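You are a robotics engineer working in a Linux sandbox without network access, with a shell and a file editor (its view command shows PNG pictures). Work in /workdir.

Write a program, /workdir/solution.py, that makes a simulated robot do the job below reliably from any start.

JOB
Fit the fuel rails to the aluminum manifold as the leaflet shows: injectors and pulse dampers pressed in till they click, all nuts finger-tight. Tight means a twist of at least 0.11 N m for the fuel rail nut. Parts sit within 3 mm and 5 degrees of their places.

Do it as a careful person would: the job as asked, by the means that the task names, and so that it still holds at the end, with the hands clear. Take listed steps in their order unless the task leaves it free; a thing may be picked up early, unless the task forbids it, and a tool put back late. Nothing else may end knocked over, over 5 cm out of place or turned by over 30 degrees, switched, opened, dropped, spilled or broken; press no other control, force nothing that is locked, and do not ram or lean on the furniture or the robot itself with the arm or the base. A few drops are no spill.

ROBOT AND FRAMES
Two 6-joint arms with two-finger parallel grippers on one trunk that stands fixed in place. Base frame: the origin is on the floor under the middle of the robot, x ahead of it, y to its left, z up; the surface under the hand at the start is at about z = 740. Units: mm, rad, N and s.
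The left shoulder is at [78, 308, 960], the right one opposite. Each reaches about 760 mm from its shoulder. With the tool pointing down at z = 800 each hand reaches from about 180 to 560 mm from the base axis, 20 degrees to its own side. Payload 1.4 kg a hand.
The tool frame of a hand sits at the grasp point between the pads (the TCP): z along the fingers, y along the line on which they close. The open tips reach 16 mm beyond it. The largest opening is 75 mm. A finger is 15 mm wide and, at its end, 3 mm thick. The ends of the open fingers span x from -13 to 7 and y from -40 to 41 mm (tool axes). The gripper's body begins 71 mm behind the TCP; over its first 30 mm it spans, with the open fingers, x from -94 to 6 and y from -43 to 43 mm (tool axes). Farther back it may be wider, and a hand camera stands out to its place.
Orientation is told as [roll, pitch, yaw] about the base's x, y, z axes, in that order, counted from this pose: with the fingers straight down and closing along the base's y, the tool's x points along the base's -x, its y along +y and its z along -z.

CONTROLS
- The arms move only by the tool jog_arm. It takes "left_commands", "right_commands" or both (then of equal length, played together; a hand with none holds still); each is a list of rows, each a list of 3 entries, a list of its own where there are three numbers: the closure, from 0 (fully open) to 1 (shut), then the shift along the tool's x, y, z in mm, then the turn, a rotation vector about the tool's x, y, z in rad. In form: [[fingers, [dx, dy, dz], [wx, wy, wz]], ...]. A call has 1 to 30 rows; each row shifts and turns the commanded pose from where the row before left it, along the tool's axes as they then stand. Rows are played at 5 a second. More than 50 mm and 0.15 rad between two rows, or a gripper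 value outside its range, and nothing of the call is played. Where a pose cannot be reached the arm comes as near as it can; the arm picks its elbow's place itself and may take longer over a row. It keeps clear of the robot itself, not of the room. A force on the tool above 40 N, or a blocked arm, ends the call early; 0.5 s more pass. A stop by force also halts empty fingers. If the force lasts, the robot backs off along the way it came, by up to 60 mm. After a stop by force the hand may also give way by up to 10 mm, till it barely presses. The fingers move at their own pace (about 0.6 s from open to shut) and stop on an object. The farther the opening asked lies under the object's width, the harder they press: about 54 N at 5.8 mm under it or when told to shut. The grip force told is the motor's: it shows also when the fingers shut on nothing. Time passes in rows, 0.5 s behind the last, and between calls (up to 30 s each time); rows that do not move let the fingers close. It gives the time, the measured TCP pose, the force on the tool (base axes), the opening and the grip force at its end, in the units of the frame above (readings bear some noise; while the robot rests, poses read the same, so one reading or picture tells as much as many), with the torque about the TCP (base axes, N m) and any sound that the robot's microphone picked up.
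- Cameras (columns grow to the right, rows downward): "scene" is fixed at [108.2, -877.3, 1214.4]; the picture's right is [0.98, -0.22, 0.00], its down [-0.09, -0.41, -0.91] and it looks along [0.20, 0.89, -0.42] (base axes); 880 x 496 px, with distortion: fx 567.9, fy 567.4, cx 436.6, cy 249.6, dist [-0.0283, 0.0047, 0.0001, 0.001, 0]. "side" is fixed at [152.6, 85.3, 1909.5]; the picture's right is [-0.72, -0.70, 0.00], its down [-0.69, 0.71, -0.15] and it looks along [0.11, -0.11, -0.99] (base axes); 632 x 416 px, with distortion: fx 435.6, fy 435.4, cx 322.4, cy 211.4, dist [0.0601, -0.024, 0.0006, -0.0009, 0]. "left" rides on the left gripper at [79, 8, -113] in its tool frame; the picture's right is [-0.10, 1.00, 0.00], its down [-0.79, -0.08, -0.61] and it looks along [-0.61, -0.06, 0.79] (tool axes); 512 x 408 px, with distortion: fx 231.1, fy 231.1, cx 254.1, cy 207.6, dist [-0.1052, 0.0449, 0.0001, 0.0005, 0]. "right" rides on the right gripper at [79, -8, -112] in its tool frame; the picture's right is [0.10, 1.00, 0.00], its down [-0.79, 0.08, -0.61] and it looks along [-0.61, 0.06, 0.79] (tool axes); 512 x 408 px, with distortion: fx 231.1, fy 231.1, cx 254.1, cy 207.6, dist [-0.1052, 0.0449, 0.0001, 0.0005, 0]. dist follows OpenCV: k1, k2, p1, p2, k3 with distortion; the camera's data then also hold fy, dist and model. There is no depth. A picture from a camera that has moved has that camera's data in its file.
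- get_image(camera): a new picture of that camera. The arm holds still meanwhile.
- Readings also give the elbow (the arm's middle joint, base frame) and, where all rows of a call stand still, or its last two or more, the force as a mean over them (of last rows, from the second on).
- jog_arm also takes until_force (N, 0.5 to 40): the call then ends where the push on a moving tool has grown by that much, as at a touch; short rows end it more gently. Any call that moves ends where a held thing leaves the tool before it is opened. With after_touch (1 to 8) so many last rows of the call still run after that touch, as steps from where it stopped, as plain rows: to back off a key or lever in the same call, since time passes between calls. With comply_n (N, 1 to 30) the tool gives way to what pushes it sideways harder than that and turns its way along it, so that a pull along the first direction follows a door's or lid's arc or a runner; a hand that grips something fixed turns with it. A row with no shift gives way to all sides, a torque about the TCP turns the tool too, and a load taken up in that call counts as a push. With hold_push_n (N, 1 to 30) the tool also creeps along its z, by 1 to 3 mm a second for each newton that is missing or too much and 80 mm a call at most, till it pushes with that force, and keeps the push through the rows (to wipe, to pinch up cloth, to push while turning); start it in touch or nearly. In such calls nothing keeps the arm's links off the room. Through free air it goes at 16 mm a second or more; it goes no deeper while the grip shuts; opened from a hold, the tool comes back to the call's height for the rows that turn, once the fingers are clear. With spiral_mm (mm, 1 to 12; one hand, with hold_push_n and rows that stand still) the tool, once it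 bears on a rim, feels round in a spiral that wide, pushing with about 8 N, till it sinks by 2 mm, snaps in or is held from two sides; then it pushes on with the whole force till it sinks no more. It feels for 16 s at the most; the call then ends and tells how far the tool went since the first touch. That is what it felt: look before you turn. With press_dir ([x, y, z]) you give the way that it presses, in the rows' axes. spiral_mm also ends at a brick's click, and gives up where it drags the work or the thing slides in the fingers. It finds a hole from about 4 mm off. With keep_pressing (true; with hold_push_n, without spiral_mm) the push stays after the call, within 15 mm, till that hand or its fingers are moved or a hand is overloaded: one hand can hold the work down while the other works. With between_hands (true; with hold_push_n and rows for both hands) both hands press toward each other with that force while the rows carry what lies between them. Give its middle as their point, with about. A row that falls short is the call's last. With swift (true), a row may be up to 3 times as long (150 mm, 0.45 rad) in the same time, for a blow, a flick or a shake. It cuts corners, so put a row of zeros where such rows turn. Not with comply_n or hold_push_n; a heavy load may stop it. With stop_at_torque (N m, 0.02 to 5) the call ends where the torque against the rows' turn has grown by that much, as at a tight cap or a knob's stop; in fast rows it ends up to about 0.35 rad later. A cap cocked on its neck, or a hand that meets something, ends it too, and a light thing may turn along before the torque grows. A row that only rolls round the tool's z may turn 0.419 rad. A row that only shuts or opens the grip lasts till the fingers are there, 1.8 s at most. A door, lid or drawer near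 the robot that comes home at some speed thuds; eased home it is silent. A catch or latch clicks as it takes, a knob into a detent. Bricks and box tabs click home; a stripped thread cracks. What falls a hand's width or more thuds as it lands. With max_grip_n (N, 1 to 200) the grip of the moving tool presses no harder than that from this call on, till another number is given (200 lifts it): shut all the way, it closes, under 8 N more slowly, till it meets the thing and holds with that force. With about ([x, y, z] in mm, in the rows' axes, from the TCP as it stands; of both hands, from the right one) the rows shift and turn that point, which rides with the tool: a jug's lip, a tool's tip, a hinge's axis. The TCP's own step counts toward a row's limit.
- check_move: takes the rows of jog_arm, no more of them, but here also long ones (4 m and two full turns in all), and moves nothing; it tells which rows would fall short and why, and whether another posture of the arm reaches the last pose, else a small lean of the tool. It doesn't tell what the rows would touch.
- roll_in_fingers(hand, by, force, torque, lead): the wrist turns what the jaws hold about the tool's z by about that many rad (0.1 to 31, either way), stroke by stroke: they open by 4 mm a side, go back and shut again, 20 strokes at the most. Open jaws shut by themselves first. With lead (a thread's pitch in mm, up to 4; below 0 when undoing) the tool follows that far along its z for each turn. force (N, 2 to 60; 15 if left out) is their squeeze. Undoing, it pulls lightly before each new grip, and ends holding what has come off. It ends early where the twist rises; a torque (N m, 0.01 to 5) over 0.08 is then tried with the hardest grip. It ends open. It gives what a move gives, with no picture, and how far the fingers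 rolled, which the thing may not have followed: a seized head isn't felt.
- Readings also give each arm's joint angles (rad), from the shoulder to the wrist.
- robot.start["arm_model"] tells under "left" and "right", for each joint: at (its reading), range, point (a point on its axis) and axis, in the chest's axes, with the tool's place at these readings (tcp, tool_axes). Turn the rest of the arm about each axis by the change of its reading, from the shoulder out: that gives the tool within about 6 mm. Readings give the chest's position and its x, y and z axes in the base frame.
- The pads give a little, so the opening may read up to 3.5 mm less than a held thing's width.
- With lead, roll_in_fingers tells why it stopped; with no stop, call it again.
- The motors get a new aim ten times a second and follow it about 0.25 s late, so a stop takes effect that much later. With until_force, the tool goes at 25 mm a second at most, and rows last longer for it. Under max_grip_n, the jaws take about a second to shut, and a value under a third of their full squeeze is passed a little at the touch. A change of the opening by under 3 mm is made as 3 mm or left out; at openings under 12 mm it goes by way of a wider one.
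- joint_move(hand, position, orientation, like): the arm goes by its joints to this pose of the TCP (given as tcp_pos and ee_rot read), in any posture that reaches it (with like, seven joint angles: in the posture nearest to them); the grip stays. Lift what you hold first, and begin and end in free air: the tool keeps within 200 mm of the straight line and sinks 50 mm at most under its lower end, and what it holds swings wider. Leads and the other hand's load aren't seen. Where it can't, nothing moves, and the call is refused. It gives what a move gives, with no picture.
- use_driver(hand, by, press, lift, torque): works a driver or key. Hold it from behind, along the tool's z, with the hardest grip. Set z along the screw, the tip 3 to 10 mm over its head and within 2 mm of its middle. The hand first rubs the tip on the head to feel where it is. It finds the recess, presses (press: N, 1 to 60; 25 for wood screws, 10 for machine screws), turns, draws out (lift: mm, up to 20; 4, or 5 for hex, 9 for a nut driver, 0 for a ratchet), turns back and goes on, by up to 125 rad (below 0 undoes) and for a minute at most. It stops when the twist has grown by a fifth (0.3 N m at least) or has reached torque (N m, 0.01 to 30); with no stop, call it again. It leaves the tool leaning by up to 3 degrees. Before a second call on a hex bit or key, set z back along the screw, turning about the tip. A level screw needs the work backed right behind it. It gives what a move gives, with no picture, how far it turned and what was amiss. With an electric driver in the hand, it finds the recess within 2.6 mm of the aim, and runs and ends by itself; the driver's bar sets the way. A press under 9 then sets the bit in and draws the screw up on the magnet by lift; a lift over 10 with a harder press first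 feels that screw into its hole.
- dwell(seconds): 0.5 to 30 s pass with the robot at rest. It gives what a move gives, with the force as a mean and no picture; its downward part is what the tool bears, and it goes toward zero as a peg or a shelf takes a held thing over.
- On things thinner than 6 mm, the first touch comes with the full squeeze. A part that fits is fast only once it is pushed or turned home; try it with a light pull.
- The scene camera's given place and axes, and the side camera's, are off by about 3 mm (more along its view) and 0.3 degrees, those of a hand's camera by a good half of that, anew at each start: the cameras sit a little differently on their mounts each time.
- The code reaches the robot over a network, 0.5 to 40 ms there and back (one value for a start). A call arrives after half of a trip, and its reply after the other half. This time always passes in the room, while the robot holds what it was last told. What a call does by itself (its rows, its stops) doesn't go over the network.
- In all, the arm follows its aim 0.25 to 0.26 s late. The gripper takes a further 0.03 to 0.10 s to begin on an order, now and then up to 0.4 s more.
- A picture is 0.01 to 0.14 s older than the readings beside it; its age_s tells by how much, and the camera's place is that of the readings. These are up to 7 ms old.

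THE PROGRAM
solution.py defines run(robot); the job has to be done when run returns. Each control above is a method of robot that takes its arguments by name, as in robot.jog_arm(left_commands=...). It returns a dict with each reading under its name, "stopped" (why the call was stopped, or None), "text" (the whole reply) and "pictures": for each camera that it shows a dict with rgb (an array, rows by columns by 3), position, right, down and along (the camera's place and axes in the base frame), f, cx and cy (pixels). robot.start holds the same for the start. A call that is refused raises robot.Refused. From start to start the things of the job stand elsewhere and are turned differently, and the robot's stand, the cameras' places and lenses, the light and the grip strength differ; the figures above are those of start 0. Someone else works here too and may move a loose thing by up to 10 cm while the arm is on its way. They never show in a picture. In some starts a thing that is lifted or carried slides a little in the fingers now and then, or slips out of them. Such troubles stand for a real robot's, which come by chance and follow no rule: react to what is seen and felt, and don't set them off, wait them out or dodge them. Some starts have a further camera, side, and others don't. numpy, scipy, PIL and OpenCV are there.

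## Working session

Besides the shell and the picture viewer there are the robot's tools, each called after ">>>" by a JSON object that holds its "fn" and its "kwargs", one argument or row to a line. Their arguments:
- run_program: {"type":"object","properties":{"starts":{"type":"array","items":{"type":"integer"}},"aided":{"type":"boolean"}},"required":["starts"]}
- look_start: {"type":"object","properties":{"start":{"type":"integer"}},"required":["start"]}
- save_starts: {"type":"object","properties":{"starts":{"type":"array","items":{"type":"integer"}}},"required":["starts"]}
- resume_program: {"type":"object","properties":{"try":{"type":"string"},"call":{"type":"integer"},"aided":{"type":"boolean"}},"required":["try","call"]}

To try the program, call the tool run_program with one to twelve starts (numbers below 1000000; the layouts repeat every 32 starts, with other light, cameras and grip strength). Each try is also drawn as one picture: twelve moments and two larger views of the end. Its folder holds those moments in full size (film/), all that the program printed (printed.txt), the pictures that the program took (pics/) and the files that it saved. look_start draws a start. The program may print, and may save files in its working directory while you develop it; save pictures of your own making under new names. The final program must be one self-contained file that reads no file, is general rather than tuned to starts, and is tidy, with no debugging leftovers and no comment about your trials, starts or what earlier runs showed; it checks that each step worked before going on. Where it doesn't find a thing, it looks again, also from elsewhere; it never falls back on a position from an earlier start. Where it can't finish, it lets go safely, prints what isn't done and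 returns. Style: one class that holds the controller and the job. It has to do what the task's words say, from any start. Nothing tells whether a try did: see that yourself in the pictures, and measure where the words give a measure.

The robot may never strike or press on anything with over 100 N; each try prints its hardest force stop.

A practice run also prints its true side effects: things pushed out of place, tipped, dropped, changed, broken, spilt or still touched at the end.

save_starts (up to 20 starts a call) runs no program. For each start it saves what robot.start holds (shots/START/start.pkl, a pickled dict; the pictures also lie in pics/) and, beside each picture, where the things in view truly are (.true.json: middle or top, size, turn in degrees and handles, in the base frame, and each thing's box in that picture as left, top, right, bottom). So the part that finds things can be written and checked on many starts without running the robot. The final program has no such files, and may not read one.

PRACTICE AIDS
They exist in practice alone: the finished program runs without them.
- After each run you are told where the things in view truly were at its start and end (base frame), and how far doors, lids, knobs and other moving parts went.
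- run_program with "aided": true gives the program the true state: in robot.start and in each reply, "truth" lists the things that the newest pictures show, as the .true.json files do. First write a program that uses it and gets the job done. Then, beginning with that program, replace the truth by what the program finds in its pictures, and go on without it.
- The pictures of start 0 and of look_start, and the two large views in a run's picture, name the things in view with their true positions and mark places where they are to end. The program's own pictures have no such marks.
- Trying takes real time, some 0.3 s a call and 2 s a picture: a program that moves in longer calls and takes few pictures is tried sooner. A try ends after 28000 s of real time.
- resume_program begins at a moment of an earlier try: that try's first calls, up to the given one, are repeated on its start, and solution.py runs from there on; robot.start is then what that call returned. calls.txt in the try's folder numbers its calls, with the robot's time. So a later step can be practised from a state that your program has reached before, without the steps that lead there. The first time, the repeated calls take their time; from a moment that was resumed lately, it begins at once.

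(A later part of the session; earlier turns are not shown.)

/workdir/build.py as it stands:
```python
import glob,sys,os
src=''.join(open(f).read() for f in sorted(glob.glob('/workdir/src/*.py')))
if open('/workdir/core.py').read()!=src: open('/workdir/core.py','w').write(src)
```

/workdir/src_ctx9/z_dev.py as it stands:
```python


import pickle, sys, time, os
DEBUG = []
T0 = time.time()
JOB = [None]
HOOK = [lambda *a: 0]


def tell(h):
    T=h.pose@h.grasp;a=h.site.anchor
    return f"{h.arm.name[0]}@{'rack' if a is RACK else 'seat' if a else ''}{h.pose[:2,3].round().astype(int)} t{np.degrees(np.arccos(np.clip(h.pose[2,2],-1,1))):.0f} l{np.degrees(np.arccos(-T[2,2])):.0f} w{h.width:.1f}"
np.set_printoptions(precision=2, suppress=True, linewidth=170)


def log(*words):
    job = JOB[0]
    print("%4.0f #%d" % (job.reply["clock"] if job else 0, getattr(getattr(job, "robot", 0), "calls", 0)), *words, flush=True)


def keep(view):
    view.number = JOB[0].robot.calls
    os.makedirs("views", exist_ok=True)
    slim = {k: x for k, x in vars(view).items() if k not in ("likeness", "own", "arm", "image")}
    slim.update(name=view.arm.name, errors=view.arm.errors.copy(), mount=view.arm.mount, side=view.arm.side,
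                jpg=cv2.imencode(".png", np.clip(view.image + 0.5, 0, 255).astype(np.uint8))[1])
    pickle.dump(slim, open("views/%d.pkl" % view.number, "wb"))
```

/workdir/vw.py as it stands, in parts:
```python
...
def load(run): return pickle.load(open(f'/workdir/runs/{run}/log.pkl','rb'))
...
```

```bash
cd /workdir && sed -n 380,700p src/h_hand.py; cat src/z_dev.py; cat exp.py; cat spy.py
```

```text
        if width < 0.5:
            raise Mishap("the nut can't be turned in this grasp")

        def is_in(aim):
            self.screw(arm, 0.5)
            return self.holds_fast(arm)

        hold.pose = place @ spin(2, start)
        self.seek(hold, self.hover(hold), depth - 4.3, is_in, 1.0, 4)
        if width > 0.9:
            self.screw(arm, width - 0.7)

    def install(self, hold):
        """Puts the held part into its seat. An injector is only stood there, a nut only started."""
        arm, part, seat, clicks = hold.arm, hold.arm.held, hold.site.anchor, self.clicks
        seat.shunned.append((arm, hold.pose @ arm.grasp))
        if part.kind.name == "nut":
            self.start_nut(hold)
        else:
            place = self.hover(hold)
            self.lower(hold, place, 2.0 if part.kind.name == "injector" else -1.5)
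            if part.kind.name == "spacer" and self.offset(arm, place)[2] > seat.depth - 12:
                raise Mishap("the spacer doesn't go down")
            if part.kind.name == "rail":
                self.push_rail_down(arm, place)
            if part.kind.name == "damper" and self.clicks == clicks:
                self.click_in(arm, place)
            seat.done = part.kind.name == "damper" or part.kind.name == "injector" and self.clicks > clicks
        arm.held = None
        self.occupy(seat, part)
        self.let_go(hold)

    def leave(self, hold):
        """Sets the held part down at a station."""
        part, place = hold.arm.held, self.hover(hold)
        self.lower(hold, place)
        self.let_go(hold)
        part.pose, part.shunned = place, []

    def occupy(self, seat, part):
        part.pose, part.seat, seat.part, seat.shunned = self.manifold @ seat.place, seat, part, []

    def vacate(self, seat):
        """Notes that a part has left its seat, and where to look for it."""
        self.forget(seat.part)
        self.leads.append(seat.part.pose[:3, 3])
        seat.part, seat.shunned = None, []

    # ----- Checking and pressing home -----

    def sight_seated(self, seat, view):
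        """Finds how the part of a seat stands, and gives how the picture shows the manifold moved."""
        part, kind, move = seat.part, seat.part.kind, self.anchor_seen(view, seat)
        place, scene = move @ self.manifold @ seat.place, self.scene(without=[part])
        tilt, twist = 0.01 if kind.name == "nut" else 0.04, 0.6 * (kind.name == "injector")
        prior = stiffness([0.8, 0.8, 1.5 if twist else 3], [tilt, tilt, 0.01 + twist / 2])
        found = max((fit([view], kind.pinched, place @ shift(0, 0, height) @ spin(2, yaw), prior, scene, (5, 4, 3, 2, 2), most=400)
                     for height in seat.heights for yaw in np.unique(np.linspace(-twist, twist, 7))), key=lambda found: found.score)
        share, painted = paint_shown(view, kind, found.pose, scene)
        off = inverse(place) @ found.pose
        log("   seated", kind.name, np.array([found.score, share, painted]), difference(found.pose, place) * [1, 1, 1, 57, 57, 57])
        DEBUG.append((view, Record(shape=kind.pinched, name=kind.name), found))
        if share > 0.1 and painted * (0.3 + found.score) < 0.2:
            self.vacate(seat)
            raise Mishap(f"the {kind.name} isn't in its place")
        height = off[2, 3]
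        if kind.name == "nut":  # its turns tell its height better than a picture, which shows it rather low
            height = np.clip((part.pose - self.manifold @ seat.place)[2, 3], height - 1, height + 4)
        part.pose = (self.manifold @ seat.place @ shift(0, 0, np.clip(height, seat.heights[0], seat.heights[-1]))
                     @ spin(2, heading(off[:3, 0]) * bool(twist)))
        return move

    def finish(self, seat):
        """Looks at a part that was put into its seat, and presses it home unless it is there."""
        part, place, name = seat.part, self.manifold @ seat.place, seat.part.kind.name

        def demerit(ways):
            if name == "injector":
                return 5 * np.abs(ways @ self.manifold[:3, 0]) + 2 * (1 - ways[:, 2])
            return 6 * np.abs(ways[:, 2] - 0.6)

        view = self.look_at(part, apply(place, (6, 0, 45) if name == "injector" else part.kind.shape.middle),
                            (200, 250) if name == "rail" else (140, 190), demerit,
                            sorted(self.arms, key=lambda arm: np.linalg.norm(arm.tool[:3, 3] - place[:3, 3])))
        if not view:
            raise Mishap(f"the {name} can't be seen in its place")
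        self.sight_seated(seat, view)
        if not (name == "spacer" or name == "rail" and (part.pose - place)[2, 3] < 2.5):
            self.press_home(seat)
        seat.done, part.pose = True, place

    def press_home(self, seat):
        """Takes a part that stands loosely in its seat anew, turns it the right way and presses it in."""
        part, kind, place = seat.part, seat.part.kind, self.manifold @ seat.place
        sites = [site(part.pose), site(place, anchor=seat, shunned=seat.shunned, width=ACROSS_PLUG * (kind.name == "injector"))]
        holds = plan_moves(self.arms, kind, sites, self.scene(without=[part]))[1]
        if not holds:
            part.seat, seat.part = None, None
            raise Mishap(f"the {kind.name} can't be pressed as it stands")
        hold, arm = holds[0], holds[0].arm
        log("PRESS", tell(hold))
        seat.shunned.append((arm, holds[1].pose @ hold.grasp))
        move = self.anchor_seen(self.face(part, hold), seat)
        self.close_on(part, hold, move @ hold.pose @ hold.grasp)
        for _ in range(3 * (kind.name == "injector")):
            here = self.tool(arm)
            error = heading((inverse(move @ place) @ here @ inverse(arm.grasp))[:3, 0])
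            log("   yaw", np.degrees(error).round(1))
            if abs(error) > 0.012:
                self.glide(arm, *[turn(-share * error * Z, apply(here @ inverse(arm.grasp), 0 * Z)) @ here for share in (0.5, 1)])
        (self.push_rail_down if kind.name == "rail" else self.click_in)(arm, move @ place)
        seat.done, arm.held = True, None
        self.let_go(hold)

    # ----- Tightening -----

    def stroke_of(self, arm, place, grasp, scene):
        """The widest turn of the hand about a nut's axis: the heading that it starts from, its width and its strain."""
        yaws = np.radians(np.arange(0, 360, 5))
        angles = readings_for(arm, np.array([shift(0, 0, up) @ place for up in (0, 25)])[:, None] @ spin(2, yaws) @ grasp)
        free = (slack(arm, angles) > 0.035).all(0) & (angles[0, :, 2] > -1.05)
        if free.any():
            free[free] = room_for(arm, angles[0, free], scene, NUT_GAP, horizon=4) > 1
        runs = [list(rows) for able, rows in itertools.groupby(range(144), lambda k: free[k % 72]) if able]
        rows = np.array(max(runs, key=len, default=[0]))
        steps = min(len(rows) - 1, 36)
        steps -= steps % 12 if steps >= 12 else 0
        strains = np.convolve(np.nan_to_num(strain(arm, angles[0, rows % 72])), np.ones(steps + 1) / (steps + 1), "valid")
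        return np.radians(5 * rows[strains.argmin() + steps]), np.radians(5 * steps), strains.min()

    def plan_strokes(self, seat):
        """The best way to turn the nut of a seat."""
        place = self.manifold @ seat.place @ shift(0, 0, seat.heights[0])
        scene, ways = self.scene(without=[seat.part]), []
        for arm, grasp in itertools.product(self.arms, TURNING_GRASPS):
            start, width, demerit = self.stroke_of(arm, place, grasp, scene)
            demerit += 0.5 * np.arccos(-grasp[2, 2]) + sum(np.exp(-((grasp - T)[:3, :3] ** 2).sum() / 0.05)
                                                           for other, T in seat.shunned if other is arm)
            if width > 0.6:
                ways.append((demerit + 3 / width, Record(arm=arm, grasp=grasp, start=start, width=width)))
        if not ways:
            raise Mishap("no hand can turn the nut")
        return min(ways, key=lambda way: way[0])[1]

    def tighten(self, seat):
        """Runs a nut down its stud, stroke by stroke, till it is so tight that the fingers ride up its corners."""
        way, nut = self.plan_strokes(seat), seat.part
        arm, move, turned, higher = way.arm, np.eye(4), np.inf, 0.0
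        log("STROKES", arm.name, np.degrees([way.start, way.width, np.arcsin(way.grasp[2, 0])]))
        seat.shunned.append((arm, way.grasp))

        def at(yaw, up=0.0):
            return shift(0, 0, higher + up) @ move @ nut.pose @ spin(2, yaw) @ way.grasp

        def left():
            return nut.pose[2, 3] - BENCH - TAB_TOP

        def back_off():
            self.grip(arm, NUT_GAP, max_grip_n=200)
            self.glide(arm, shift(0, 0, 22) @ self.tool(arm))

        def stroke():
            """Turns the nut as far as the hand can or till the fingers ride up, and swings the open fingers back."""
            openings, drop = [arm.opening], min(way.width * PITCH / (2 * np.pi), left())
            yaws = np.linspace(way.start, way.start - way.width, int(np.ceil(way.width / 0.36)) + 1)
            for leg in [yaws[1:]] if left() > 1.5 else yaws[1:, None]:
                self.glide(arm, *[at(yaw, -drop * (way.start - yaw) / way.width) for yaw in leg], speed=0.8,
                           push=3.0 * (left() > 6.5))
                openings.append(arm.opening)
                if left() <= 1.5 and arm.opening > min(openings) + 0.55:
                    seat.firm += 1
                    break
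            log("   stroke", round(left(), 1), round(higher, 1), miss, np.array(openings), arm.moment[2], seat.firm)
            nut.pose = shift(0, 0, -drop) @ nut.pose
            if seat.firm < 2:
                self.grip(arm, NUT_GAP)
                self.glide(arm, *[at(yaw) for yaw in yaws[yaws > leg[-1]][::-1]], speed=1.0)
                self.learn_lag(arm, readings_for(arm, at(way.start - 0.2)))

        arm.closure = 1 - NUT_GAP / WIDEST
        self.go(arm, readings_for(arm, at(way.start, 22)))
        arm.way_out = back_off
        for _ in range(int(70 / max(way.width, 1.0))):
            if turned > 10:
                move, turned = self.sight_seated(seat, self.look(arm)), 0.0
            if np.linalg.norm((at(way.start) - self.tool(arm))[:3, 3]) > 1.8:
                self.settle(arm, at(way.start), 4 * Z, 1.2)
            miss = (at(way.start) - self.tool(arm))[:3, 3]
            if np.linalg.norm(miss) > 6:
                raise Mishap("the fingers don't get round the nut")
            self.grip(arm, 0, max_grip_n=NUT_GRIP)
            if 10 < arm.opening < 17:
                on_flange = arm.opening > 15.05
                stroke()
                higher, turned = np.clip(higher + (0.8 if on_flange else -0.1), -1, 3), turned + way.width
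            elif arm.opening < 10 and higher > -1:
                higher = max(higher - 2, -2)
                self.grip(arm, NUT_GAP)
            else:
                log("   opening", arm.opening, miss)
                raise Mishap("the fingers didn't meet the nut as they should")
            if seat.firm >= 2:
                break
        arm.way_out = None
        back_off()
        self.sight_seated(seat, self.look(arm))
        if seat.firm < 2 or left() > 2:
            seat.firm = 0
            raise Mishap("the nut isn't tight")
        seat.done = True

    # ----- The steps of the leaflet -----

    def fetch(self, kind, seat):
        """Picks up the part that is best brought to a seat."""
        if self.leads or not self.loose(kind):
            self.search(kind)
        for part in self.loose(kind):
            if part.worth < {"damper": np.inf, "nut": 0.45}.get(kind.name, 0.15) and not part.seen_from.any():
                self.inspect(part)
        for makeshift in (False, True, True):
            plans = [(self.plan(part, seat, makeshift=makeshift), part) for part in self.loose(kind)]
            plans = [(cost + 3 * len(part.shunned), holds, part) for (cost, holds), part in plans if holds]
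            if plans:
                cost, holds, part = min(plans, key=lambda plan: plan[0])
                log("PLAN", kind.name, np.array([plan[0] for plan in plans]), " | ".join(map(tell, holds)))
                if len(part.shunned) >= 4:
                    self.forget(part)
                    raise Mishap("the part can't be picked up")
                return self.take(part, holds[0])
        for part in self.loose(kind):
            self.inspect(part)
        self.search(kind)
        raise Mishap("no part is within reach")

    def deliver(self, arm, seat):
        """Brings the held part to its seat, or to the next station on its way there."""
        cost, holds = self.plan(arm.held, seat, arm)
        log("PLAN", round(cost, 1), " | ".join(map(tell, holds)))
        arm.tries += 1
        if not holds or arm.tries > 3:
            self.put_back(arm)
        elif len(holds) == 1:
            self.install(holds[0])
        else:
            self.leave(holds[0])

    def fill(self, kind, seat):
        """Works at a seat till it is done, going on from wherever a mishap leaves things."""
        for _ in range(30):
            if self.reply["clock"] > PATIENCE:
                raise Mishap("time is up")
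            arm = next((arm for arm in self.arms if arm.held), None)
            if self.remedy:
                self.remedy = None if self.attempt(self.remedy) else self.remedy
            elif arm:
                self.attempt(self.deliver, arm, seat)
            elif seat.part:
                self.attempt(self.tighten if kind.name == "nut" else self.finish, seat)
            else:
                self.attempt(self.fetch, kind, seat)
            if seat.done:
                log("DONE", kind.name)
                return
        raise Mishap(self.trouble)

    def get_bearings(self):
        """Finds the manifold, learns the arms' errors by it, and finds all else on the bench."""
        views = self.fixed_views(fresh=False)
        for arm in self.arms:
            self.fit_mount(arm)
        if not self.find_manifold(views):
            self.seek_manifold()
        self.fixtures = [(wedge(420), self.manifold @ shift(140, 0, 0))]
        for arm in self.arms:
            views += self.calibrate(arm)[::2]
            if len(arm.sightings) < 4:
                raise Mishap("the manifold isn't seen from the hands")
        self.find_leaflet(views)
        self.survey()

    def assemble(self):
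        self.get_bearings()
        HOOK[0](self, "bearings")
        for name, row in self.seats.items():
            for seat in row:
                self.fill(self.kinds[name], seat)
            HOOK[0](self, name)

    def run(self):
        """Does the job as far as it can be done, and ends with the hands empty and clear."""
        if not self.attempt(self.assemble):
            left = {name: sum(not seat.done for seat in row) for name, row in self.seats.items()}
            print(f"Not done ({self.trouble}):", ", ".join(f"{count} x {name}" for name, count in left.items() if count))
        for arm in self.arms:
            if arm.held:
                self.attempt(self.put_back, arm)
            self.attempt(self.park, arm)


def run(robot):
    Job(robot).run()


import pickle, sys, time, os
DEBUG = []
T0 = time.time()
JOB = [None]
HOOK = [lambda *a: 0] * 2


def tell(h):
    T=h.pose@h.grasp;a=h.site.anchor
    return f"{h.arm.name[0]}@{'rack' if a is RACK else 'seat' if a else ''}{h.pose[:2,3].round().astype(int)} t{np.degrees(np.arccos(np.clip(h.pose[2,2],-1,1))):.0f} l{np.degrees(np.arccos(-T[2,2])):.0f} w{h.width:.1f}"
np.set_printoptions(precision=2, suppress=True, linewidth=170)


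def log(*words):
    job = JOB[0]
    print("%4.0f #%d" % (job.reply["clock"] if job else 0, getattr(getattr(job, "robot", 0), "calls", 0)), *words, flush=True)


def keep(view):
    view.number = JOB[0].robot.calls
    os.makedirs("views", exist_ok=True)
    slim = {k: x for k, x in vars(view).items() if k not in ("likeness", "own", "arm", "image")}
    slim.update(name=view.arm.name, errors=view.arm.errors.copy(), mount=view.arm.mount, side=view.arm.side,
                jpg=cv2.imencode(".png", np.clip(view.image + 0.5, 0, 255).astype(np.uint8))[1])
    pickle.dump(slim, open("views/%d.pkl" % view.number, "wb"))
from spy import *
LIMIT=1300
class J(Job):
    def attempt(s,*a):
        try: r=Job.attempt(s,*a)
        except Exception: traceback.print_exc();r=False;s.bad=getattr(s,'bad',0)+3
        s.bad=getattr(s,'bad',0)+(not r)
        if s.bad>16: raise KeyboardInterrupt
        return r
    def tighten(s,seat): seat.done=True
    def assemble(s):
        s.get_bearings();checkpoint(s,'bearings')
        for seat in s.seats['nut']: s.fill(s.kinds['nut'],seat)
def hook(s,hold,move,views):
    a=hold.arm;T=inverse(move)@views[0].pose@inverse(true_mount(a))@inverse(a.grasp);T=shift(*((s.bench[:2,3]/50).round()*50),740)@inverse(s.manifold)@T
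    c=apply(T,a.held.kind.shape.middle);ah=unit(hold.blind*[1,1,0]);A=np.array([ah,np.cross(Z,ah),Z])
    for t in s.robot.truth or []:
        if 'nut' in t['name'] and np.linalg.norm(c-t['centre'])<15: log('   TRUE',len(views),A@(c-t['centre']),'tilt',t['tilt'],'est',np.degrees(A@T[:3,2])[:2],'blind',round(hold.blind[2],2))
    pickle.dump(dict(views=[(v.number,v.pose,[U for _,U in v.own]) for v in views],side=a.side,grasp=a.grasp,first=a.first_grasp,move=move,manifold=s.manifold,mount=true_mount(a),truth=s.robot.truth,bench=s.bench,opening=a.opening),open(f'sight{views[-1].number}.pkl','wb'))
def run(robot):
    j=J(Spy(robot));core.JOB[0]=j;core.DEBUG=Dbg();core.HOOK[1]=hook
    try: j.run()
    except Exception: traceback.print_exc()
    log('END',round(time.time()-core.T0),'s real',round(time.process_time()),'s cpu')
from dev import *
import core,os,traceback,re
cv2.setNumThreads(1)
STD=re.compile(r'^(clock|left_|right_|chest|left joints allow|right joints allow)|joints allow a turn')
END=[time.time()+900]
class Spy:
    def __init__(s,robot,calls=0): s.robot=robot;s.start=robot.start;s.Refused=robot.Refused;s.calls=calls;s.truth=robot.start.get('truth')
    def __getattr__(s,name):
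        def f(**k):
            s.calls+=1
            if time.time()>END[0]: raise KeyboardInterrupt
            try: r=getattr(s.robot,name)(**k)
            except s.Refused as e: core.log('REFUSED',name,e);raise
            if r.get('truth'): s.truth=r['truth']
            t=' / '.join(l for l in r['text'].split('\n') if l.strip() and not STD.search(l))
            t=re.sub(r"( / )?stops so far: \d+( / )?","",t)
            if name!="get_image" and t: core.log(name,r['stopped'],'>>',t[:420])
            return r
        return f
class P(pickle.Pickler):
    def persistent_id(s,o): return s.ids.get(id(o))
def consts(j): return {**{'kind'+n:k for n,k in j.kinds.items()},'RACK':RACK,'TRAY':TRAY}
def checkpoint(j,tag=''):
    with open(f'state{j.robot.calls}.pkl','wb') as f:
        p=P(f);p.ids={id(o):n for n,o in consts(j).items()};p.dump({k:v for k,v in vars(j).items() if k not in('robot','kinds','reply')})
    core.log('CHECKPOINT',j.robot.calls,tag)
def restore(robot,run,call,cls=None):
    j=(cls or Job).__new__(cls or Job);j.kinds=part_kinds();u=pickle.Unpickler(open(f'/workdir/runs/{run}/state{call}.pkl','rb'));u.persistent_load=consts(j).get
    vars(j).update(u.load());j.reply={'clock':0};core.JOB[0]=j
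    if robot is not None: j.robot=Spy(robot,call);j.reply=robot.start
    return j
def start_no(): return int(re.findall(r'start(\d+)',os.getcwd())[-1])
class Dbg(list):
    "saves each fit as a small picture instead of keeping it"
    def append(s,item):
        v,k,f=item;os.makedirs('fits',exist_ok=True);n=len(os.listdir('fits'))
        big=k.name in('anchor','rail');box=(0,0,512,300) if big else around(v,apply(f.pose,k.shape.middle),60)
        im=draw(v,[(k.shape,f.pose)],f=1.5 if big else 3,box=box) if not big else draw(v,[(k.shape,f.pose)],f=2,box=box)
        cv2.imwrite(f'fits/{v.number}_{n}_{k.name}.png',im[...,::-1])
def truth(j,name,cam='scene'):
    j.robot.get_image(camera=cam)
    return [t for t in j.robot.truth if name in t['name']]
```

```bash
cd /workdir && for s in 0 29 31 8 9 22; do echo "== $s"; grep -A14 "PARTS" runs/036_start$s/out.txt | grep -i "nut\|damper"; grep -n "MISHAP\|PLAN\|DONE\|gone" runs/036_start$s/out.txt | cut -c1-150 | head -24; done
```

```text
== 0
  nut [ 278. -392.  745.] up 1.0 m 0.56 w 0.47 
  nut [ 312. -393.  745.] up 1.0 m 0.56 w 0.46 
  damper [ 447. -129.  754.] up 1.0 m 0.68 w 0.56 
  damper [571. -98. 753.] up 1.0 m 0.73 w 0.51 
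  nut [ 316. -245.  761.] up 1.0 m 0.62 w 0.43 
  nut [ 337. -128.  749.] up 0.1 m 0.62 w 0.41 
72: 190 #94 gone spacer [ 511.97 -495.3   747.55]
92: 204 #96 PLAN nut [6.76 6.76 6.6  6.71] l@[ 319 -245] t0 l45 w14.2 | l@seat[489   6] t0 l45 w14.2
98: 230 #109 PLAN 3.0 l@seat[489   6] t0 l45 w13.6
107: 256 #121 DONE nut
108: 256 #121 PLAN nut [7.16 7.16 6.89] r@[ 336 -137] t82 l16 w14.6 | r@seat[489  96] t0 l66 w14.6
110: 270 #125 MISHAP fetch the part isn't where it was
111: 270 #125 PLAN nut [7.16 7.16] r@[ 278 -392] t0 l45 w14.2 | r@seat[489  96] t0 l45 w14.2
116: 287 #134 PLAN 3.5 r@seat[489  96] t0 l46 w12.1
129: 316 #149 DONE nut
130: 316 #149 PLAN nut [5.9] r@[ 312 -393] t0 l0 w14.2 | r@seat[309   7] t0 l0 w14.2
136: 330 #159 PLAN 2.5 r@seat[309   7] t0 l0 w12.1
145: 355 #171 DONE nut
175: 488 #234 MISHAP fetch no part is within reach
176: 488 #234 PLAN nut [8.83] l@[ 337 -123] t0 l0 w14.2 | l@seat[309  97] t0 l0 w14.2
182: 506 #245 PLAN 2.5 l@seat[309  97] t0 l1 w13.6
191: 538 #258 DONE nut
== 29
  damper [ 718. -324.  754.] up 1.0 m 0.87 w 0.70 
  damper [ 291. -365.  754.] up 1.0 m 0.78 w 0.65 
  nut [ 427. -226.  762.] up 1.0 m 0.57 w 0.49 
  nut [323.  76. 746.] up -1.0 m 0.67 w 0.59 
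86: 188 #88 PLAN nut [7.43 9.63 7.43] r@[ 427 -226] t0 l45 w14.2 | r@seat[584   3] t0 l45 w14.2
91: 201 #96 PLAN 3.8 r@seat[584   3] t0 l45 w14.7
104: 230 #111 DONE nut
105: 230 #111 PLAN nut [12.31 11.51] r@[ 351 -321] t0 l50 w16.2 | r@seat[584  93] t0 l50 w16.2
111: 248 #120 PLAN 6.0 r@seat[584  93] t0 l51 w13.4
132: 325 #157 MISHAP deliver the part doesn't go into its place
133: 326 #158 PLAN 6.6 r@seat[584  93] t0 l52 w13.3
149: 375 #182 DONE nut
150: 375 #182 PLAN nut [6.] r@[ 457 -138] t0 l0 w14.2 | r@seat[404   3] t0 l0 w14.2
156: 395 #193 PLAN 2.5 r@seat[404   3] t0 l1 w13.8
165: 413 #205 DONE nut
188: 525 #254 MISHAP fetch no part is within reach
189: 525 #254 PLAN nut [5.8] l@[325  77] t0 l0 w14.2 | l@seat[404  93] t0 l0 w14.2
194: 540 #263 PLAN 2.5 l@seat[404  93] t0 l0 w12.1
203: 567 #276 DONE nut
== 31
  nut [ 483. -164.  762.] up -1.0 m 0.78 w 0.70 
  nut [ 490. -194.  762.] up -1.0 m 0.74 w 0.65 
  damper [ 539. -339.  755.] up 0.0 m 0.67 w 0.52 
  damper [ 667. -280.  755.] up 0.0 m 0.52 w 0.37 
  nut [340.  -5. 745.] up 1.0 m 0.66 w 0.47 
84: 170 #82 PLAN nut [8.48 8.76] l@[332 134] t0 l50 w16.2 | l@seat[648  55] t0 l50 w16.2
89: 184 #90 PLAN 4.2 l@seat[648  55] t0 l49 w14.7
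98: 205 #102 DONE nut
99: 205 #102 PLAN nut [7.46] l@[343 -10] t0 l45 w14.2 | l@seat[648 145] t0 l45 w14.2
104: 219 #110 PLAN 3.8 l@seat[648 145] t0 l45 w13.4
113: 238 #122 DONE nut
134: 354 #172 MISHAP fetch no part is within reach
135: 354 #172 PLAN nut [6.5  6.72] l@[ 483 -163] t0 l45 w14.2 | l@seat[468  55] t0 l45 w14.2
141: 374 #184 PLAN 2.9 l@seat[468  55] t0 l45 w12.2
150: 397 #196 DONE nut
151: 397 #196 PLAN nut [6.75] l@[ 490 -195] t0 l45 w14.2 | l@seat[468 145] t0 l45 w14.2
157: 415 #208 PLAN 2.9 l@seat[468 145] t0 l45 w12.2
169: 453 #227 DONE nut
== 8
  nut [ 320. -150.  746.] up -1.0 m 0.62 w 0.57 
  damper [ 691. -367.  753.] up 1.0 m 0.77 w 0.59 
  nut [ 449. -460.  761.] up 1.0 m 0.60 w 0.45 
  nut [ 488. -399.  761.] up 1.0 m 0.59 w 0.42 
  nut [ 600. -288.  746.] up 1.0 m 0.61 w 0.50 
  damper [ 470. -286.  754.] up 1.0 m 0.73 w 0.49 
84: 174 #81 PLAN nut [7.62 7.42 7.44] r@[ 488 -398] t0 l57 w15.7 | r@seat[ 634 -149] t0 l57 w15.7
90: 191 #91 MISHAP fetch the part has left the fingers
95: 212 #101 PLAN nut [7.62 7.44] r@[ 449 -458] t0 l57 w15.7 | r@seat[ 634 -149] t0 l57 w15.7
100: 225 #110 PLAN 3.3 r@seat[ 634 -149] t0 l58 w12.0
113: 260 #126 DONE nut
114: 260 #126 PLAN nut [8.] r@[ 600 -288] t0 l45 w14.2 | r@seat[634 -59] t0 l45 w14.2
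120: 277 #137 PLAN 4.2 r@seat[634 -59] t0 l45 w12.0
141: 352 #175 MISHAP deliver the part doesn't go into its place
142: 353 #176 PLAN 4.7 r@seat[634 -59] t0 l46 w12.0
163: 425 #213 MISHAP deliver the part doesn't go into its place
164: 426 #214 PLAN 6.1 r@seat[634 -59] t0 l46 w12.0
185: 497 #251 MISHAP deliver the part doesn't go into its place
186: 498 #252 PLAN 7.5 r@seat[634 -59] t0 l48 w12.0
188: 512 #260 PLAN nut [14.25] r@[ 601 -284] t2 l44 w14.2 | r@seat[634 -59] t0 l45 w14.2
194: 529 #272 PLAN 7.7 r@seat[634 -59] t0 l45 w12.0
210: 573 #295 DONE nut
230: 667 #339 MISHAP fetch no part is within reach
231: 667 #339 PLAN nut [5.89] r@[ 322 -151] t0 l0 w14.2 | r@seat[ 454 -149] t0 l0 w14.2
236: 682 #348 PLAN 2.5 r@seat[ 454 -149] t0 l4 w14.8
245: 703 #360 DONE nut
287: 874 #447 MISHAP fetch no part is within reach
330:1042 #536 MISHAP fetch no part is within reach
374:1213 #626 MISHAP fetch no part is within reach
== 9
  nut [ 447. -152.  761.] up 1.0 m 0.63 w 0.51 
  nut [ 443. -189.  761.] up 1.0 m 0.63 w 0.48 
  nut [ 683. -159.  745.] up 1.0 m 0.68 w 0.60 
  nut [ 481. -221.  762.] up 1.0 m 0.63 w 0.52 
  damper [ 478. -370.  754.] up 1.0 m 0.87 w 0.55 
  damper [ 386. -363.  754.] up 1.0 m 0.69 w 0.59 
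85: 172 #82 PLAN nut [ 8.35  8.34 15.15  8.82] l@[ 443 -189] t0 l57 w15.7 | l@seat[638   9] t0 l57 w15.7
91: 199 #94 PLAN 4.2 l@seat[638   9] t0 l57 w14.4
100: 218 #106 DONE nut
101: 218 #106 PLAN nut [ 7.69 13.71  8.68] l@[ 447 -152] t0 l57 w15.7 | l@seat[638  99] t0 l57 w15.7
108: 236 #120 PLAN 3.5 l@seat[638  99] t0 l58 w13.7
117: 256 #132 DONE nut
118: 256 #132 PLAN nut [6.96 6.6 ] r@[ 481 -221] t0 l45 w14.2 | r@seat[458   8] t0 l45 w14.2
120: 268 #137 MISHAP fetch the part isn't where it was
125: 289 #147 PLAN nut [6.96] r@[ 683 -159] t0 l45 w14.2 | r@seat[458   8] t0 l45 w14.2
131: 303 #156 PLAN 3.0 r@seat[458   8] t0 l45 w13.3
144: 343 #172 DONE nut
189: 523 #265 MISHAP fetch no part is within reach
235: 698 #359 MISHAP fetch no part is within reach
251: 753 #390 gone spacer [ 460.95 -239.63  756.  ]
258: 774 #402 gone spacer [ 636.74 -333.48  747.56]
279: 864 #447 MISHAP fetch no part is within reach
308: 971 #505 gone spacer [ 668.72 -296.18  747.49]
331:1065 #552 MISHAP fetch no part is within reach
377:1248 #646 MISHAP fetch no part is within reach
420:1416 #734 MISHAP fetch no part is within reach
== 22
  damper [ 636. -167.  754.] up 1.0 m 0.92 w 0.71 
  nut [ 531. -105.  746.] up 1.0 m 0.65 w 0.56 
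  nut [ 332. -175.  761.] up 1.0 m 0.52 w 0.39 
  damper [539.  15. 754.] up 1.0 m 0.76 w 0.59 
84: 194 #92 PLAN nut [6.89 6.43] l@[ 335 -175] t0 l33 w14.2 | l@seat[491  55] t0 l33 w14.2
90: 220 #106 PLAN 2.9 l@seat[491  55] t0 l34 w12.2
99: 247 #119 DONE nut
100: 247 #119 PLAN nut [6.77] l@[ 531 -105] t0 l45 w14.2 | l@seat[490 145] t0 l45 w14.2
102: 264 #124 MISHAP fetch the part isn't where it was
108: 294 #137 PLAN nut [8.36] r@[ 594 -135] t0 l50 w16.1 | r@seat[490 145] t0 l50 w16.1
114: 308 #147 PLAN 3.8 r@seat[490 145] t0 l49 w13.8
135: 378 #185 MISHAP deliver the part doesn't go into its place
136: 379 #186 PLAN 3.9 r@seat[490 145] t0 l50 w13.8
149: 411 #201 DONE nut
178: 543 #263 MISHAP fetch no part is within reach
179: 548 #265 PLAN nut [6.15] l@[196  64] t0 l12 w14.2 | l@seat[311  54] t0 l12 w14.2
185: 569 #278 PLAN 2.5 l@seat[311  54] t0 l12 w13.8
194: 591 #290 DONE nut
234: 765 #372 gone spacer [ 297.15 -220.78  763.6 ]
240: 784 #382 gone spacer [ 338.1  -172.23  756.06]
241: 789 #383 MISHAP fetch no part is within reach
286: 969 #475 gone spacer [ 553.48 -231.38  747.65]
295:1008 #492 MISHAP fetch no part is within reach
317:1102 #535 gone spacer [ 587.33 -229.9   747.59]
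340:1212 #582 gone spacer [ 353.6  -136.9   756.02]
348:1242 #597 MISHAP fetch no part is within reach
374:1347 #649 gone spacer [ 671.21 -137.99  747.58]
```

```bash
cd /workdir && cat dev.py mm.py t21.py t7.py; python3 - <<'E'
import pickle,numpy as np
T=pickle.load(open('truth.pkl','rb'))
print(type(T), list(T)[:3] if isinstance(T,dict) else len(T))
x=T[0]
print(type(x)); print(x[:2] if isinstance(x,list) else list(x.items())[:2])
E
```

```text
import subprocess,pickle,sys,time,os
exec(open('/workdir/build.py').read())
from core import *
from vw import *
np.set_printoptions(precision=2,suppress=True,linewidth=170)
def draw(view,items,scene=(),f=2,box=None,col=(255,255,0),raw=None):
    x0,y0,x1,y1=box or (0,0,*view.size)
    im=zoom(np.clip(view.image if raw is None else raw,0,255).astype(np.uint8),x0,y0,x1,y1,f).copy()
    for k,(shape,T) in enumerate(items):
        e=outline(view,shape,T,[*scene,*[it for j,it in enumerate(items) if j!=k]],3000)
        for u in (project(view,apply(T,e.points))-[x0,y0]+.5)*f-.5:
            cv2.circle(im,(int(u[0]*16),int(u[1]*16)),8,col,-1,cv2.LINE_AA,4)
    return im
def around(view,P,r):
    u=project(view,P);x=int(np.clip(u[0]-r,0,view.size[0]-2*r));y=int(np.clip(u[1]-r,0,view.size[1]-2*r));return (x,y,x+2*r,y+2*r)
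def motions(B,alt):
    DP=np.zeros((len(alt),len(B.points),3))
    for i,s in enumerate(B.solids):
        m=np.flatnonzero(B.owners==i)
        if not len(m): continue
        a,b=s.edges[:,0],s.edges[:,1];t=np.clip(((B.points[m][:,None]-a)*(b-a)).sum(2)/((b-a)**2).sum(1),0,1)
        j=np.linalg.norm(a+t[...,None]*(b-a)-B.points[m][:,None],axis=2).argmin(1);t=t[np.arange(len(m)),j][:,None]
        for k,S in enumerate(alt):
            c=S[i].corners
            if c.shape==s.corners.shape and np.allclose(c,s.corners): continue
            d=lambda p:c[np.linalg.norm(p[:,None]-c,axis=2).argmin(1)]-p
            DP[k,m]=np.clip(((1-t)*d(a[j])+t*d(b[j]))/.05,-3,3)
    return DP
def calibrate(make,P,free,groups,iters=5,reaches=(4,3,2,2,2),sig=2.0,verbose=True):
    """groups: list of Record(views,pose,prior,scene); refines shape parameters and each group's pose."""
    P=dict(P);P00=dict(P)
    for g in groups: g.mean=getattr(g,'mean',g.pose)
    for it in range(iters):
        reach=reaches[min(it,len(reaches)-1)];B=make(P);alt=[make({**P,k:P[k]+.05}).solids for k in free];n=len(free)
        DP=motions(B,alt)
        H=np.eye(n)/sig**2;b=-np.array([P[k]-P00[k] for k in free])/sig**2;sc=[]
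        for g in groups:
            r=fit(g.views,B,g.pose,g.prior,getattr(g,'scene',()),reaches=(reach,reach),mean=g.mean,most=1200);g.pose=r.pose;g.score=r.score;sc.append(r.score)
            A=np.zeros((6+n,6+n));c=np.zeros(6+n);A[:6,:6]=g.prior;c[:6]=-g.prior@difference(g.pose,g.mean)
            for v in g.views:
                e=outline(v,B,g.pose,getattr(g,'scene',()),1200)
                if len(e.rows)<4: continue
                f=find_edges(v,e,g.pose,reach);J=slopes(v,apply(g.pose,e.points),f.normal,g.pose[:3,3]);own=B.owners[e.rows]
                Js=np.einsum('nj,knj->nk',J[:,:3]@g.pose[:3,:3],DP[:,e.rows])
                J=np.c_[J,Js];w=e.weights*f.strength/(1+(f.offset/(reach/3))**2)**2
                A+=J.T@(J*w[:,None]);c+=J.T@(w*f.offset)
            K=A[6:,:6]@np.linalg.inv(A[:6,:6]);H+=A[6:,6:]-K@A[:6,6:];b+=c[6:]-K@c[:6]
        d=np.linalg.solve(H,b)*1.3
        for k,x in zip(free,d): P[k]+=x
        if verbose: print('score',round(np.mean(sc),3),'step',round(np.abs(d).max(),2))
    sd=np.sqrt(np.diag(np.linalg.inv(H)))
    print(' '.join(f'{k}={P[k]:.2f}({s:.2f})' for k,s in zip(free,sd)))
    return P
def views_of(run,f='views.pkl'):
    arms,man,V=pickle.load(open(f'/workdir/runs/{run}/{f}','rb'))
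    for v in V:
        v.image=v.image.astype(np.float32);v.likeness={};v.arm=[a for a in arms if a.name==v.name][0]
        v.pose=true_frames(v.arm,v.angles,v.pull)[6]@true_mount(v.arm);v.own=hand_scene(inverse(true_mount(v.arm)),getattr(v,'opening',75))
    return arms,man,V
def u8(v,g=1): return np.clip(v.image*g,0,255).astype(np.uint8)
def view_at(run,n,arms=None):
    d=pickle.load(open(f'/workdir/runs/{run}/views/{n}.pkl','rb'));v=Record(**d);v.image=cv2.imdecode(d['jpg'],1).astype(np.float32);v.likeness={}
    v.arm=[a for a in arms if a.name==v.name][0] if arms else Record(name=v.name,side=v.side,errors=v.errors,mount=v.mount)
    v.pose=true_frames(v.arm,v.angles,v.pull)[6]@true_mount(v.arm);v.own=hand_scene(inverse(true_mount(v.arm)),v.opening);return v
def numbers(run): return sorted(int(f[:-4]) for f in os.listdir(f'/workdir/runs/{run}/views'))
import sys,glob,os
from dev import *
# mm.py RUN start:call[:k] ... -> v/a.png montage of fits
ims=[];L=[];cols=5;size=300
for a in sys.argv[2:]:
    if '=' in a: exec(a);continue
    s,n,*k=a.split(':')
    for p in sorted(glob.glob(f'runs/{sys.argv[1]}_start{s}/fits/{n}_*{k[0] if k else ""}*')):
        im=cv2.imread(p)[...,::-1];f=size/im.shape[0];ims.append(cv2.resize(im,None,fx=f,fy=f,interpolation=cv2.INTER_AREA));L.append(s+':'+p.split('/')[-1][:-4])
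mont(ims,min(cols,len(ims)),'a',L)
import sys,re,glob
for f in sorted(sum([glob.glob(f'runs/{r}_start*/out.txt') for r in sys.argv[1:]],[])):
    on=0;s=f.split('/')[1][1:].replace('start','')
    for l in open(f):
        l=re.sub(' +',' ',l.strip())
        if 'PLAN nut' in l: on=1;print();print(s,l.split()[1],l.split('] ',1)[1].split(' | ')[0][1:],'->',l.split(' | ')[1].split()[-2] if 'seat' in l.split(' | ')[1] else 'st',end=' ')
        elif re.search('PLAN [a-z]|STROKES',l): on=0
        elif on and ' shut ' in l: print('shut',l.split('shut ')[1].split()[0],l[l.index('['):],end=' ');g=1
        elif on and ' grasp ' in l and g: print('g',l.split()[4],l[l.index('['):l.index(']')+1],end=' ');g=0
        elif on and ' IN ' in l: print('IN',l.split()[4],end=' ')
        elif on and 'MISHAP' in l: print('X' if 'go into' in l else '!'+l.split('MISHAP')[1][6:30],end=' ')
from spy import *
TR=pickle.load(open('truth.pkl','rb'))
def world(n,base=('016_start0',92)):
    "a job with the true layout n"
    j=restore(None,*base);s=pickle.load(open(f'shots/{n}/start.pkl','rb'));j.robot=Record(start=s,calls=0);lg=core.log;core.log=lambda *a:0
    j.seats=seats();j.parts=[];j.manifold=j.bench=None;V=j.fixed_views(False);j.find_manifold(V);j.bench=j.manifold=shift(*(j.manifold[:2,3]/50).round()*50,740)
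    for v in V: v.wood=wood_tint(v)
    j.find_leaflet(V);core.log=lg
    j.boards=[(b,j.manifold@shift(*b.usual,0)) for b in (RACK,TRAY)];j.parts=[]
    for t in TR[n]:
        k=j.kinds[[x for x in ('injector','spacer','nut','damper','rail') if x in t['name']][0]]
        if t['tilt']<20: T=spin(2,np.radians(t['yaw']));z=t['foot_top_z'][0]
        elif t['tilt']>160: T=spin(0,np.pi);z=t['foot_top_z'][1]
        else:
            T=resting(k,k.rests[1] if k.name=='injector' else k.rests[-1],740);z=T[2,3]
            if k.name=='injector': T=spin(2,np.radians(t['yaw'])-heading(T[:3,0]))@T
        T[2,3]=z;T[:2,3]+=np.array(t['centre'][:2])-apply(T,k.shape.middle)[:2]
        j.parts.append(Record(kind=k,pose=T,seat=None,shunned=[],merit=1,worth=1))
    for i,(b,T) in enumerate(j.boards):
        for d in sorted(itertools.product(range(-30,31,6),repeat=2),key=lambda d:np.hypot(*d)):
            U=shift(*d,0)@T
            if min(clearance(apply(p.pose,p.kind.spots),[(b.shape,U)]).min() for p in j.parts if apply(p.pose,p.kind.shape.corners)[:,2].min()<741)>3: j.boards[i]=(b,U);break
    return j
def draw_world(j,f=1.2,marks=()):
    im=np.full((int(620*f),int(1300*f),3),60,np.uint8);px=lambda p:np.int32(np.c_[650-p[:,1],760-p[:,0]]*f)
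    for s,T in sorted(j.scene(),key=lambda x:-x[0].radius):
        for o in s.solids: cv2.fillConvexPoly(im,cv2.convexHull(px(apply(T,o.corners))),list(PAINTS.values())[o.paint])
    for m in marks: cv2.circle(im,tuple(map(int,px(m[None])[0])),int(45*f),(255,255,0),1)
    return im
if __name__=='__main__':
  for n in eval(sys.argv[1]):
    j=world(n);out=[];t=time.time()
    for name in sys.argv[2].split(','):
        k=j.kinds[name]
        for other in j.kinds:
            if other==name: break
            for s in j.seats[other]:
                if s.part is None:
                    p=(j.loose(j.kinds[other]) or [None])[0]
                    if p: p.pose=j.manifold@s.place;p.seat=s;s.part=p
        for s in j.seats[name]:
            if not j.loose(k): break
            (c,H),p=min(((j.plan(p,s),p) for p in j.loose(k)),key=lambda x:x[0][0])
            if not H: (c,H),p=min(((j.plan(p,s,makeshift=True),p) for p in j.loose(k)),key=lambda x:x[0][0]);out.append('m')
            out.append(f'{c:.0f}' if H else f'INF{apply(p.pose,k.shape.middle)[:2].round()}{j.seats[name].index(s) if 0 else ""}')
            p.pose=j.manifold@s.place;p.seat=s;s.part=p
        out.append('|')
    print(n,j.manifold[:2,3],*out,f'{time.time()-t:.0f}s',flush=True)
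<class 'dict'> [0, 1, 2]
<class 'list'>
[{'name': 'rail spacer', 'centre': [225.0, -273.0, 758.0], 'size': [15.0, 15.0, 37.0], 'yaw': 24.0, 'tilt': 0, 'foot_top_z': [740.0, 777.0]}, {'name': 'rail spacer', 'centre': [182.0, -139.0, 758.0], 'size': [15.0, 15.0, 37.0], 'yaw': -68.0, 'tilt': 0, 'foot_top_z': [740.0, 777.0]}]
```

```bash
cd /workdir && ls runs/036_start22 | head -20; python3 - <<'E'
import pickle,numpy as np,collections
T=pickle.load(open('truth.pkl','rb'));M=pickle.load(open('M.pkl','rb'))
C=collections.Counter()
for n in T:
    for t in T[n]:
        k=[x for x in ('injector','spacer','nut','damper','rail') if x in t['name']][0]
        C[k,round(t['tilt']/10)*10,round(t['foot_top_z'][0])]+=1
for k in sorted(C): print(k,C[k])
for n in (8,9,22,16,27):
    print(n,M[n],[(t['name'][-6:],t['centre'],t['tilt']) for t in T[n] if 'nut' in t['name'] or 'damper' in t['name']])
E
```

```text
calls.txt
film
film.png
fits
out.txt
pics
printed.txt
sight109.pkl
sight149.pkl
sight151.pkl
sight188.pkl
sight190.pkl
sight280.pkl
solution.py
state89.pkl
views
('damper', 0, 740) 1
('injector', 0, 748) 2
('injector', 90, 737) 190
('nut', 0, 740) 62
('nut', 0, 756) 56
('nut', 90, 740) 1
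('nut', 100, 736) 3
('nut', 100, 739) 2
('nut', 180, 740) 3
('rail', 0, 740) 64
('spacer', 0, 740) 125
('spacer', 0, 742) 1
('spacer', 0, 748) 1
('spacer', 90, 737) 1
8 [ 550. -100.] [('il nut', [329.0, -147.0, 745.0], 0), ('il nut', [495.0, -393.0, 761.0], 0), ('il nut', [606.0, -282.0, 745.0], 0), ('il nut', [456.0, -454.0, 761.0], 0)]
9 [550.  50.] [('il nut', [449.0, -154.0, 761.0], 0), ('il nut', [483.0, -224.0, 761.0], 0), ('il nut', [445.0, -192.0, 761.0], 0), ('il nut', [683.0, -162.0, 745.0], 0)]
22 [400. 100.] [('il nut', [193.0, 64.0, 745.0], 0), ('il nut', [333.0, -174.0, 761.0], 0), ('il nut', [530.0, -105.0, 745.0], 0), ('damper', [539.0, 14.0, 754.0], 0)]
16 [500.  -0.] [('il nut', [414.0, -414.0, 747.0], 99), ('il nut', [433.0, -274.0, 761.0], 0), ('il nut', [361.0, -397.0, 745.0], 0), ('il nut', [603.0, -317.0, 745.0], 0)]
27 [450.  -0.] [('il nut', [593.0, -388.0, 745.0], 0), ('il nut', [384.0, -261.0, 761.0], 0), ('il nut', [537.0, -262.0, 748.0], 93), ('il nut', [484.0, -208.0, 761.0], 0)]
```

```bash
cd /workdir && python3 - <<'E'
import pickle,numpy as np,collections,json,glob
T=pickle.load(open('truth.pkl','rb'));M=pickle.load(open('M.pkl','rb'))
for n in T:
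    for t in T[n]:
        k=[x for x in ('injector','spacer','nut','damper','rail') if x in t['name']][0]
        if (k=='nut' and t['tilt']>10) or (k=='spacer' and (t['tilt']>10 or t['foot_top_z'][0]>740)) or (k=='injector' and t['tilt']<20): print(n,M[n],t)
print([ (n,sum('nut' in t['name'] for t in T[n])) for n in T if sum('nut' in t['name'] for t in T[n])!=4])
E
ls shots | wc -l; ls shots/16 shots/16/pics
```

```text
0 [400.  50.] {'name': 'fuel injector', 'centre': [385.0, 305.0, 780.0], 'size': [30.0, 19.0, 64.0], 'yaw': -90.0, 'tilt': 0, 'foot_top_z': [748.0, 812.0], 'box': [200, 191, 207, 211]}
3 [400.   0.] {'name': 'fuel rail nut', 'centre': [405.0, -414.0, 747.0], 'size': [16.0, 16.0, 11.0], 'yaw': -89.0, 'tilt': 99, 'foot_top_z': [739.0, 756.0]}
10 [ 400. -100.] {'name': 'rail spacer', 'centre': [526.0, -348.0, 747.0], 'size': [15.0, 15.0, 37.0], 'yaw': -113.0, 'tilt': 90, 'foot_top_z': [737.0, 758.0], 'box': [90, 237, 101, 253]}
13 [400.  50.] {'name': 'rail spacer', 'centre': [423.0, -240.0, 760.0], 'size': [15.0, 15.0, 37.0], 'yaw': 54.0, 'tilt': 0, 'foot_top_z': [742.0, 779.0], 'box': [41, 188, 59, 202]}
16 [500.  -0.] {'name': 'fuel rail nut', 'centre': [414.0, -414.0, 747.0], 'size': [16.0, 16.0, 11.0], 'yaw': 95.0, 'tilt': 99, 'foot_top_z': [739.0, 756.0]}
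17 [400.   0.] {'name': 'fuel rail nut', 'centre': [511.0, -305.0, 748.0], 'size': [16.0, 16.0, 11.0], 'yaw': -90.0, 'tilt': 95, 'foot_top_z': [736.0, 759.0], 'box': [87, 242, 97, 247]}
20 [ 400. -100.] {'name': 'fuel rail nut', 'centre': [490.0, -435.0, 748.0], 'size': [16.0, 16.0, 11.0], 'yaw': -96.0, 'tilt': 102, 'foot_top_z': [736.0, 759.0]}
21 [400.  50.] {'name': 'fuel rail nut', 'centre': [273.0, -321.0, 748.0], 'size': [16.0, 16.0, 11.0], 'yaw': 86.0, 'tilt': 99, 'foot_top_z': [736.0, 759.0]}
24 [450. 100.] {'name': 'rail spacer', 'centre': [443.0, -190.0, 766.0], 'size': [15.0, 15.0, 37.0], 'yaw': -90.0, 'tilt': 0, 'foot_top_z': [748.0, 785.0], 'box': [67, 200, 85, 217]}
25 [400. -50.] {'name': 'fuel rail nut', 'centre': [352.0, -474.0, 745.0], 'size': [16.0, 16.0, 11.0], 'yaw': 157.0, 'tilt': 180, 'foot_top_z': [740.0, 751.0]}
27 [450.  -0.] {'name': 'fuel injector', 'centre': [369.0, 268.0, 780.0], 'size': [30.0, 19.0, 64.0], 'yaw': -66.0, 'tilt': 0, 'foot_top_z': [748.0, 812.0], 'box': [402, 159, 432, 185]}
27 [450.  -0.] {'name': 'fuel rail nut', 'centre': [537.0, -262.0, 748.0], 'size': [16.0, 16.0, 11.0], 'yaw': -91.0, 'tilt': 93, 'foot_top_z': [740.0, 756.0]}
28 [450.  50.] {'name': 'fuel rail nut', 'centre': [310.0, -293.0, 745.0], 'size': [16.0, 16.0, 11.0], 'yaw': 117.0, 'tilt': 180, 'foot_top_z': [740.0, 751.0]}
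30 [400. -50.] {'name': 'fuel rail nut', 'centre': [460.0, -224.0, 745.0], 'size': [16.0, 16.0, 11.0], 'yaw': 116.0, 'tilt': 180, 'foot_top_z': [740.0, 751.0]}
[(22, 3)]
32
shots/16:
pics
start.pkl

shots/16/pics:
000_left.json
000_left.png
000_left.true.json
000_right.json
000_right.png
000_right.true.json
000_scene.json
000_scene.png
000_scene.true.json
000_side.json
000_side.png
000_side.true.json
```

```bash
cd /workdir && cat m.py | head -30; sed -n 116,128p runs/036_start9/out.txt | cut -c1-200; ls runs/036_start9/views | sort -n | tr '\n' ' ' | cut -c1-400; python3 m.py 036_start9 135 139 141 143 2>&1 | tail -3
```

```text
import sys,glob
from dev import *
# m.py run n1 n2 ... : views ; f<n> : fits ; p<n>: pics
r=sys.argv[1];ims=[];L=[]
box=(130,40,390,280);f=2;cols=3
for a in sys.argv[2:]:
    if '=' in a: exec(a);continue
    if a[0]=='f':
        for p in sorted(glob.glob(f'runs/{r}/fits/{a[1:]}_*')): ims.append(cv2.imread(p)[...,::-1]);L.append(p.split('/')[-1][:-4])
    else: ims.append(zoom(u8(view_at(r,int(a))),*box,f));L.append(a)
if os.path.exists('v/a.png'): os.remove('v/a.png')
mont(ims,min(cols,len(ims)),'a',L)
 251 #129    IN nut 1 [ 0.58 -0.1   1.04]
 256 #132 DONE nut
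 256 #132 PLAN nut [6.96 6.6 ] r@[ 481 -221] t0 l45 w14.2 | r@seat[458   8] t0 l45 w14.2
 265 #135    confirm nut 0.0 0.04 [-0.88 -0.52 -0.01]
 268 #137 MISHAP fetch the part isn't where it was
 271 #139 sweep right 12 11 12
 279 #142 sweep right 98 64 78
 282 #144 sweep right 20 16 18
 286 #146 sweep right 2 2 2
 289 #147 PLAN nut [6.96] r@[ 683 -159] t0 l45 w14.2 | r@seat[458   8] t0 l45 w14.2
 294 #149    confirm nut 0.74 0.75 [-3.21 -1.18 -0.31]
 295 #150       settle 1 [-1.56 -0.33  0.37]
 299 #152       settle 1 [ 0.52  0.24 -1.1 ]
3.pkl 5.pkl 7.pkl 9.pkl 11.pkl 13.pkl 15.pkl 17.pkl 19.pkl 21.pkl 24.pkl 26.pkl 28.pkl 30.pkl 32.pkl 35.pkl 37.pkl 39.pkl 41.pkl 43.pkl 46.pkl 48.pkl 50.pkl 52.pkl 54.pkl 56.pkl 58.pkl 60.pkl 62.pkl 64.pkl 67.pkl 69.pkl 71.pkl 73.pkl 75.pkl 77.pkl 79.pkl 81.pkl 84.pkl 94.pkl 96.pkl 110.pkl 120.pkl 122.pkl 135.pkl 137.pkl 139.pkl 142.pkl 144.pkl 146.pkl 149.pkl 156.pkl 158.pkl 161.pkl 175.pkl 177.p
    d=pickle.load(open(f'/workdir/runs/{run}/views/{n}.pkl','rb'));v=Record(**d);v.image=cv2.imdecode(d['jpg'],1).astype(np.float32);v.likeness={}
                  ~~~~^^^^^^^^^^^^^^^^^^^^^^^^^^^^^^^^^^^^^^^^^^^
FileNotFoundError: [Errno 2] No such file or directory: '/workdir/runs/036_start9/views/141.pkl'
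```

```bash
cd /workdir && python3 m.py 036_start9 135 137 139 142 "box=(0,0,512,300)" "f=1.6" "cols=2" 2>&1 | tail -3; python3 m.py 036_start9 "box=(0,0,512,300)" "f=1.6" "cols=2" 135 137 139 142
```

```text
(no output)
```

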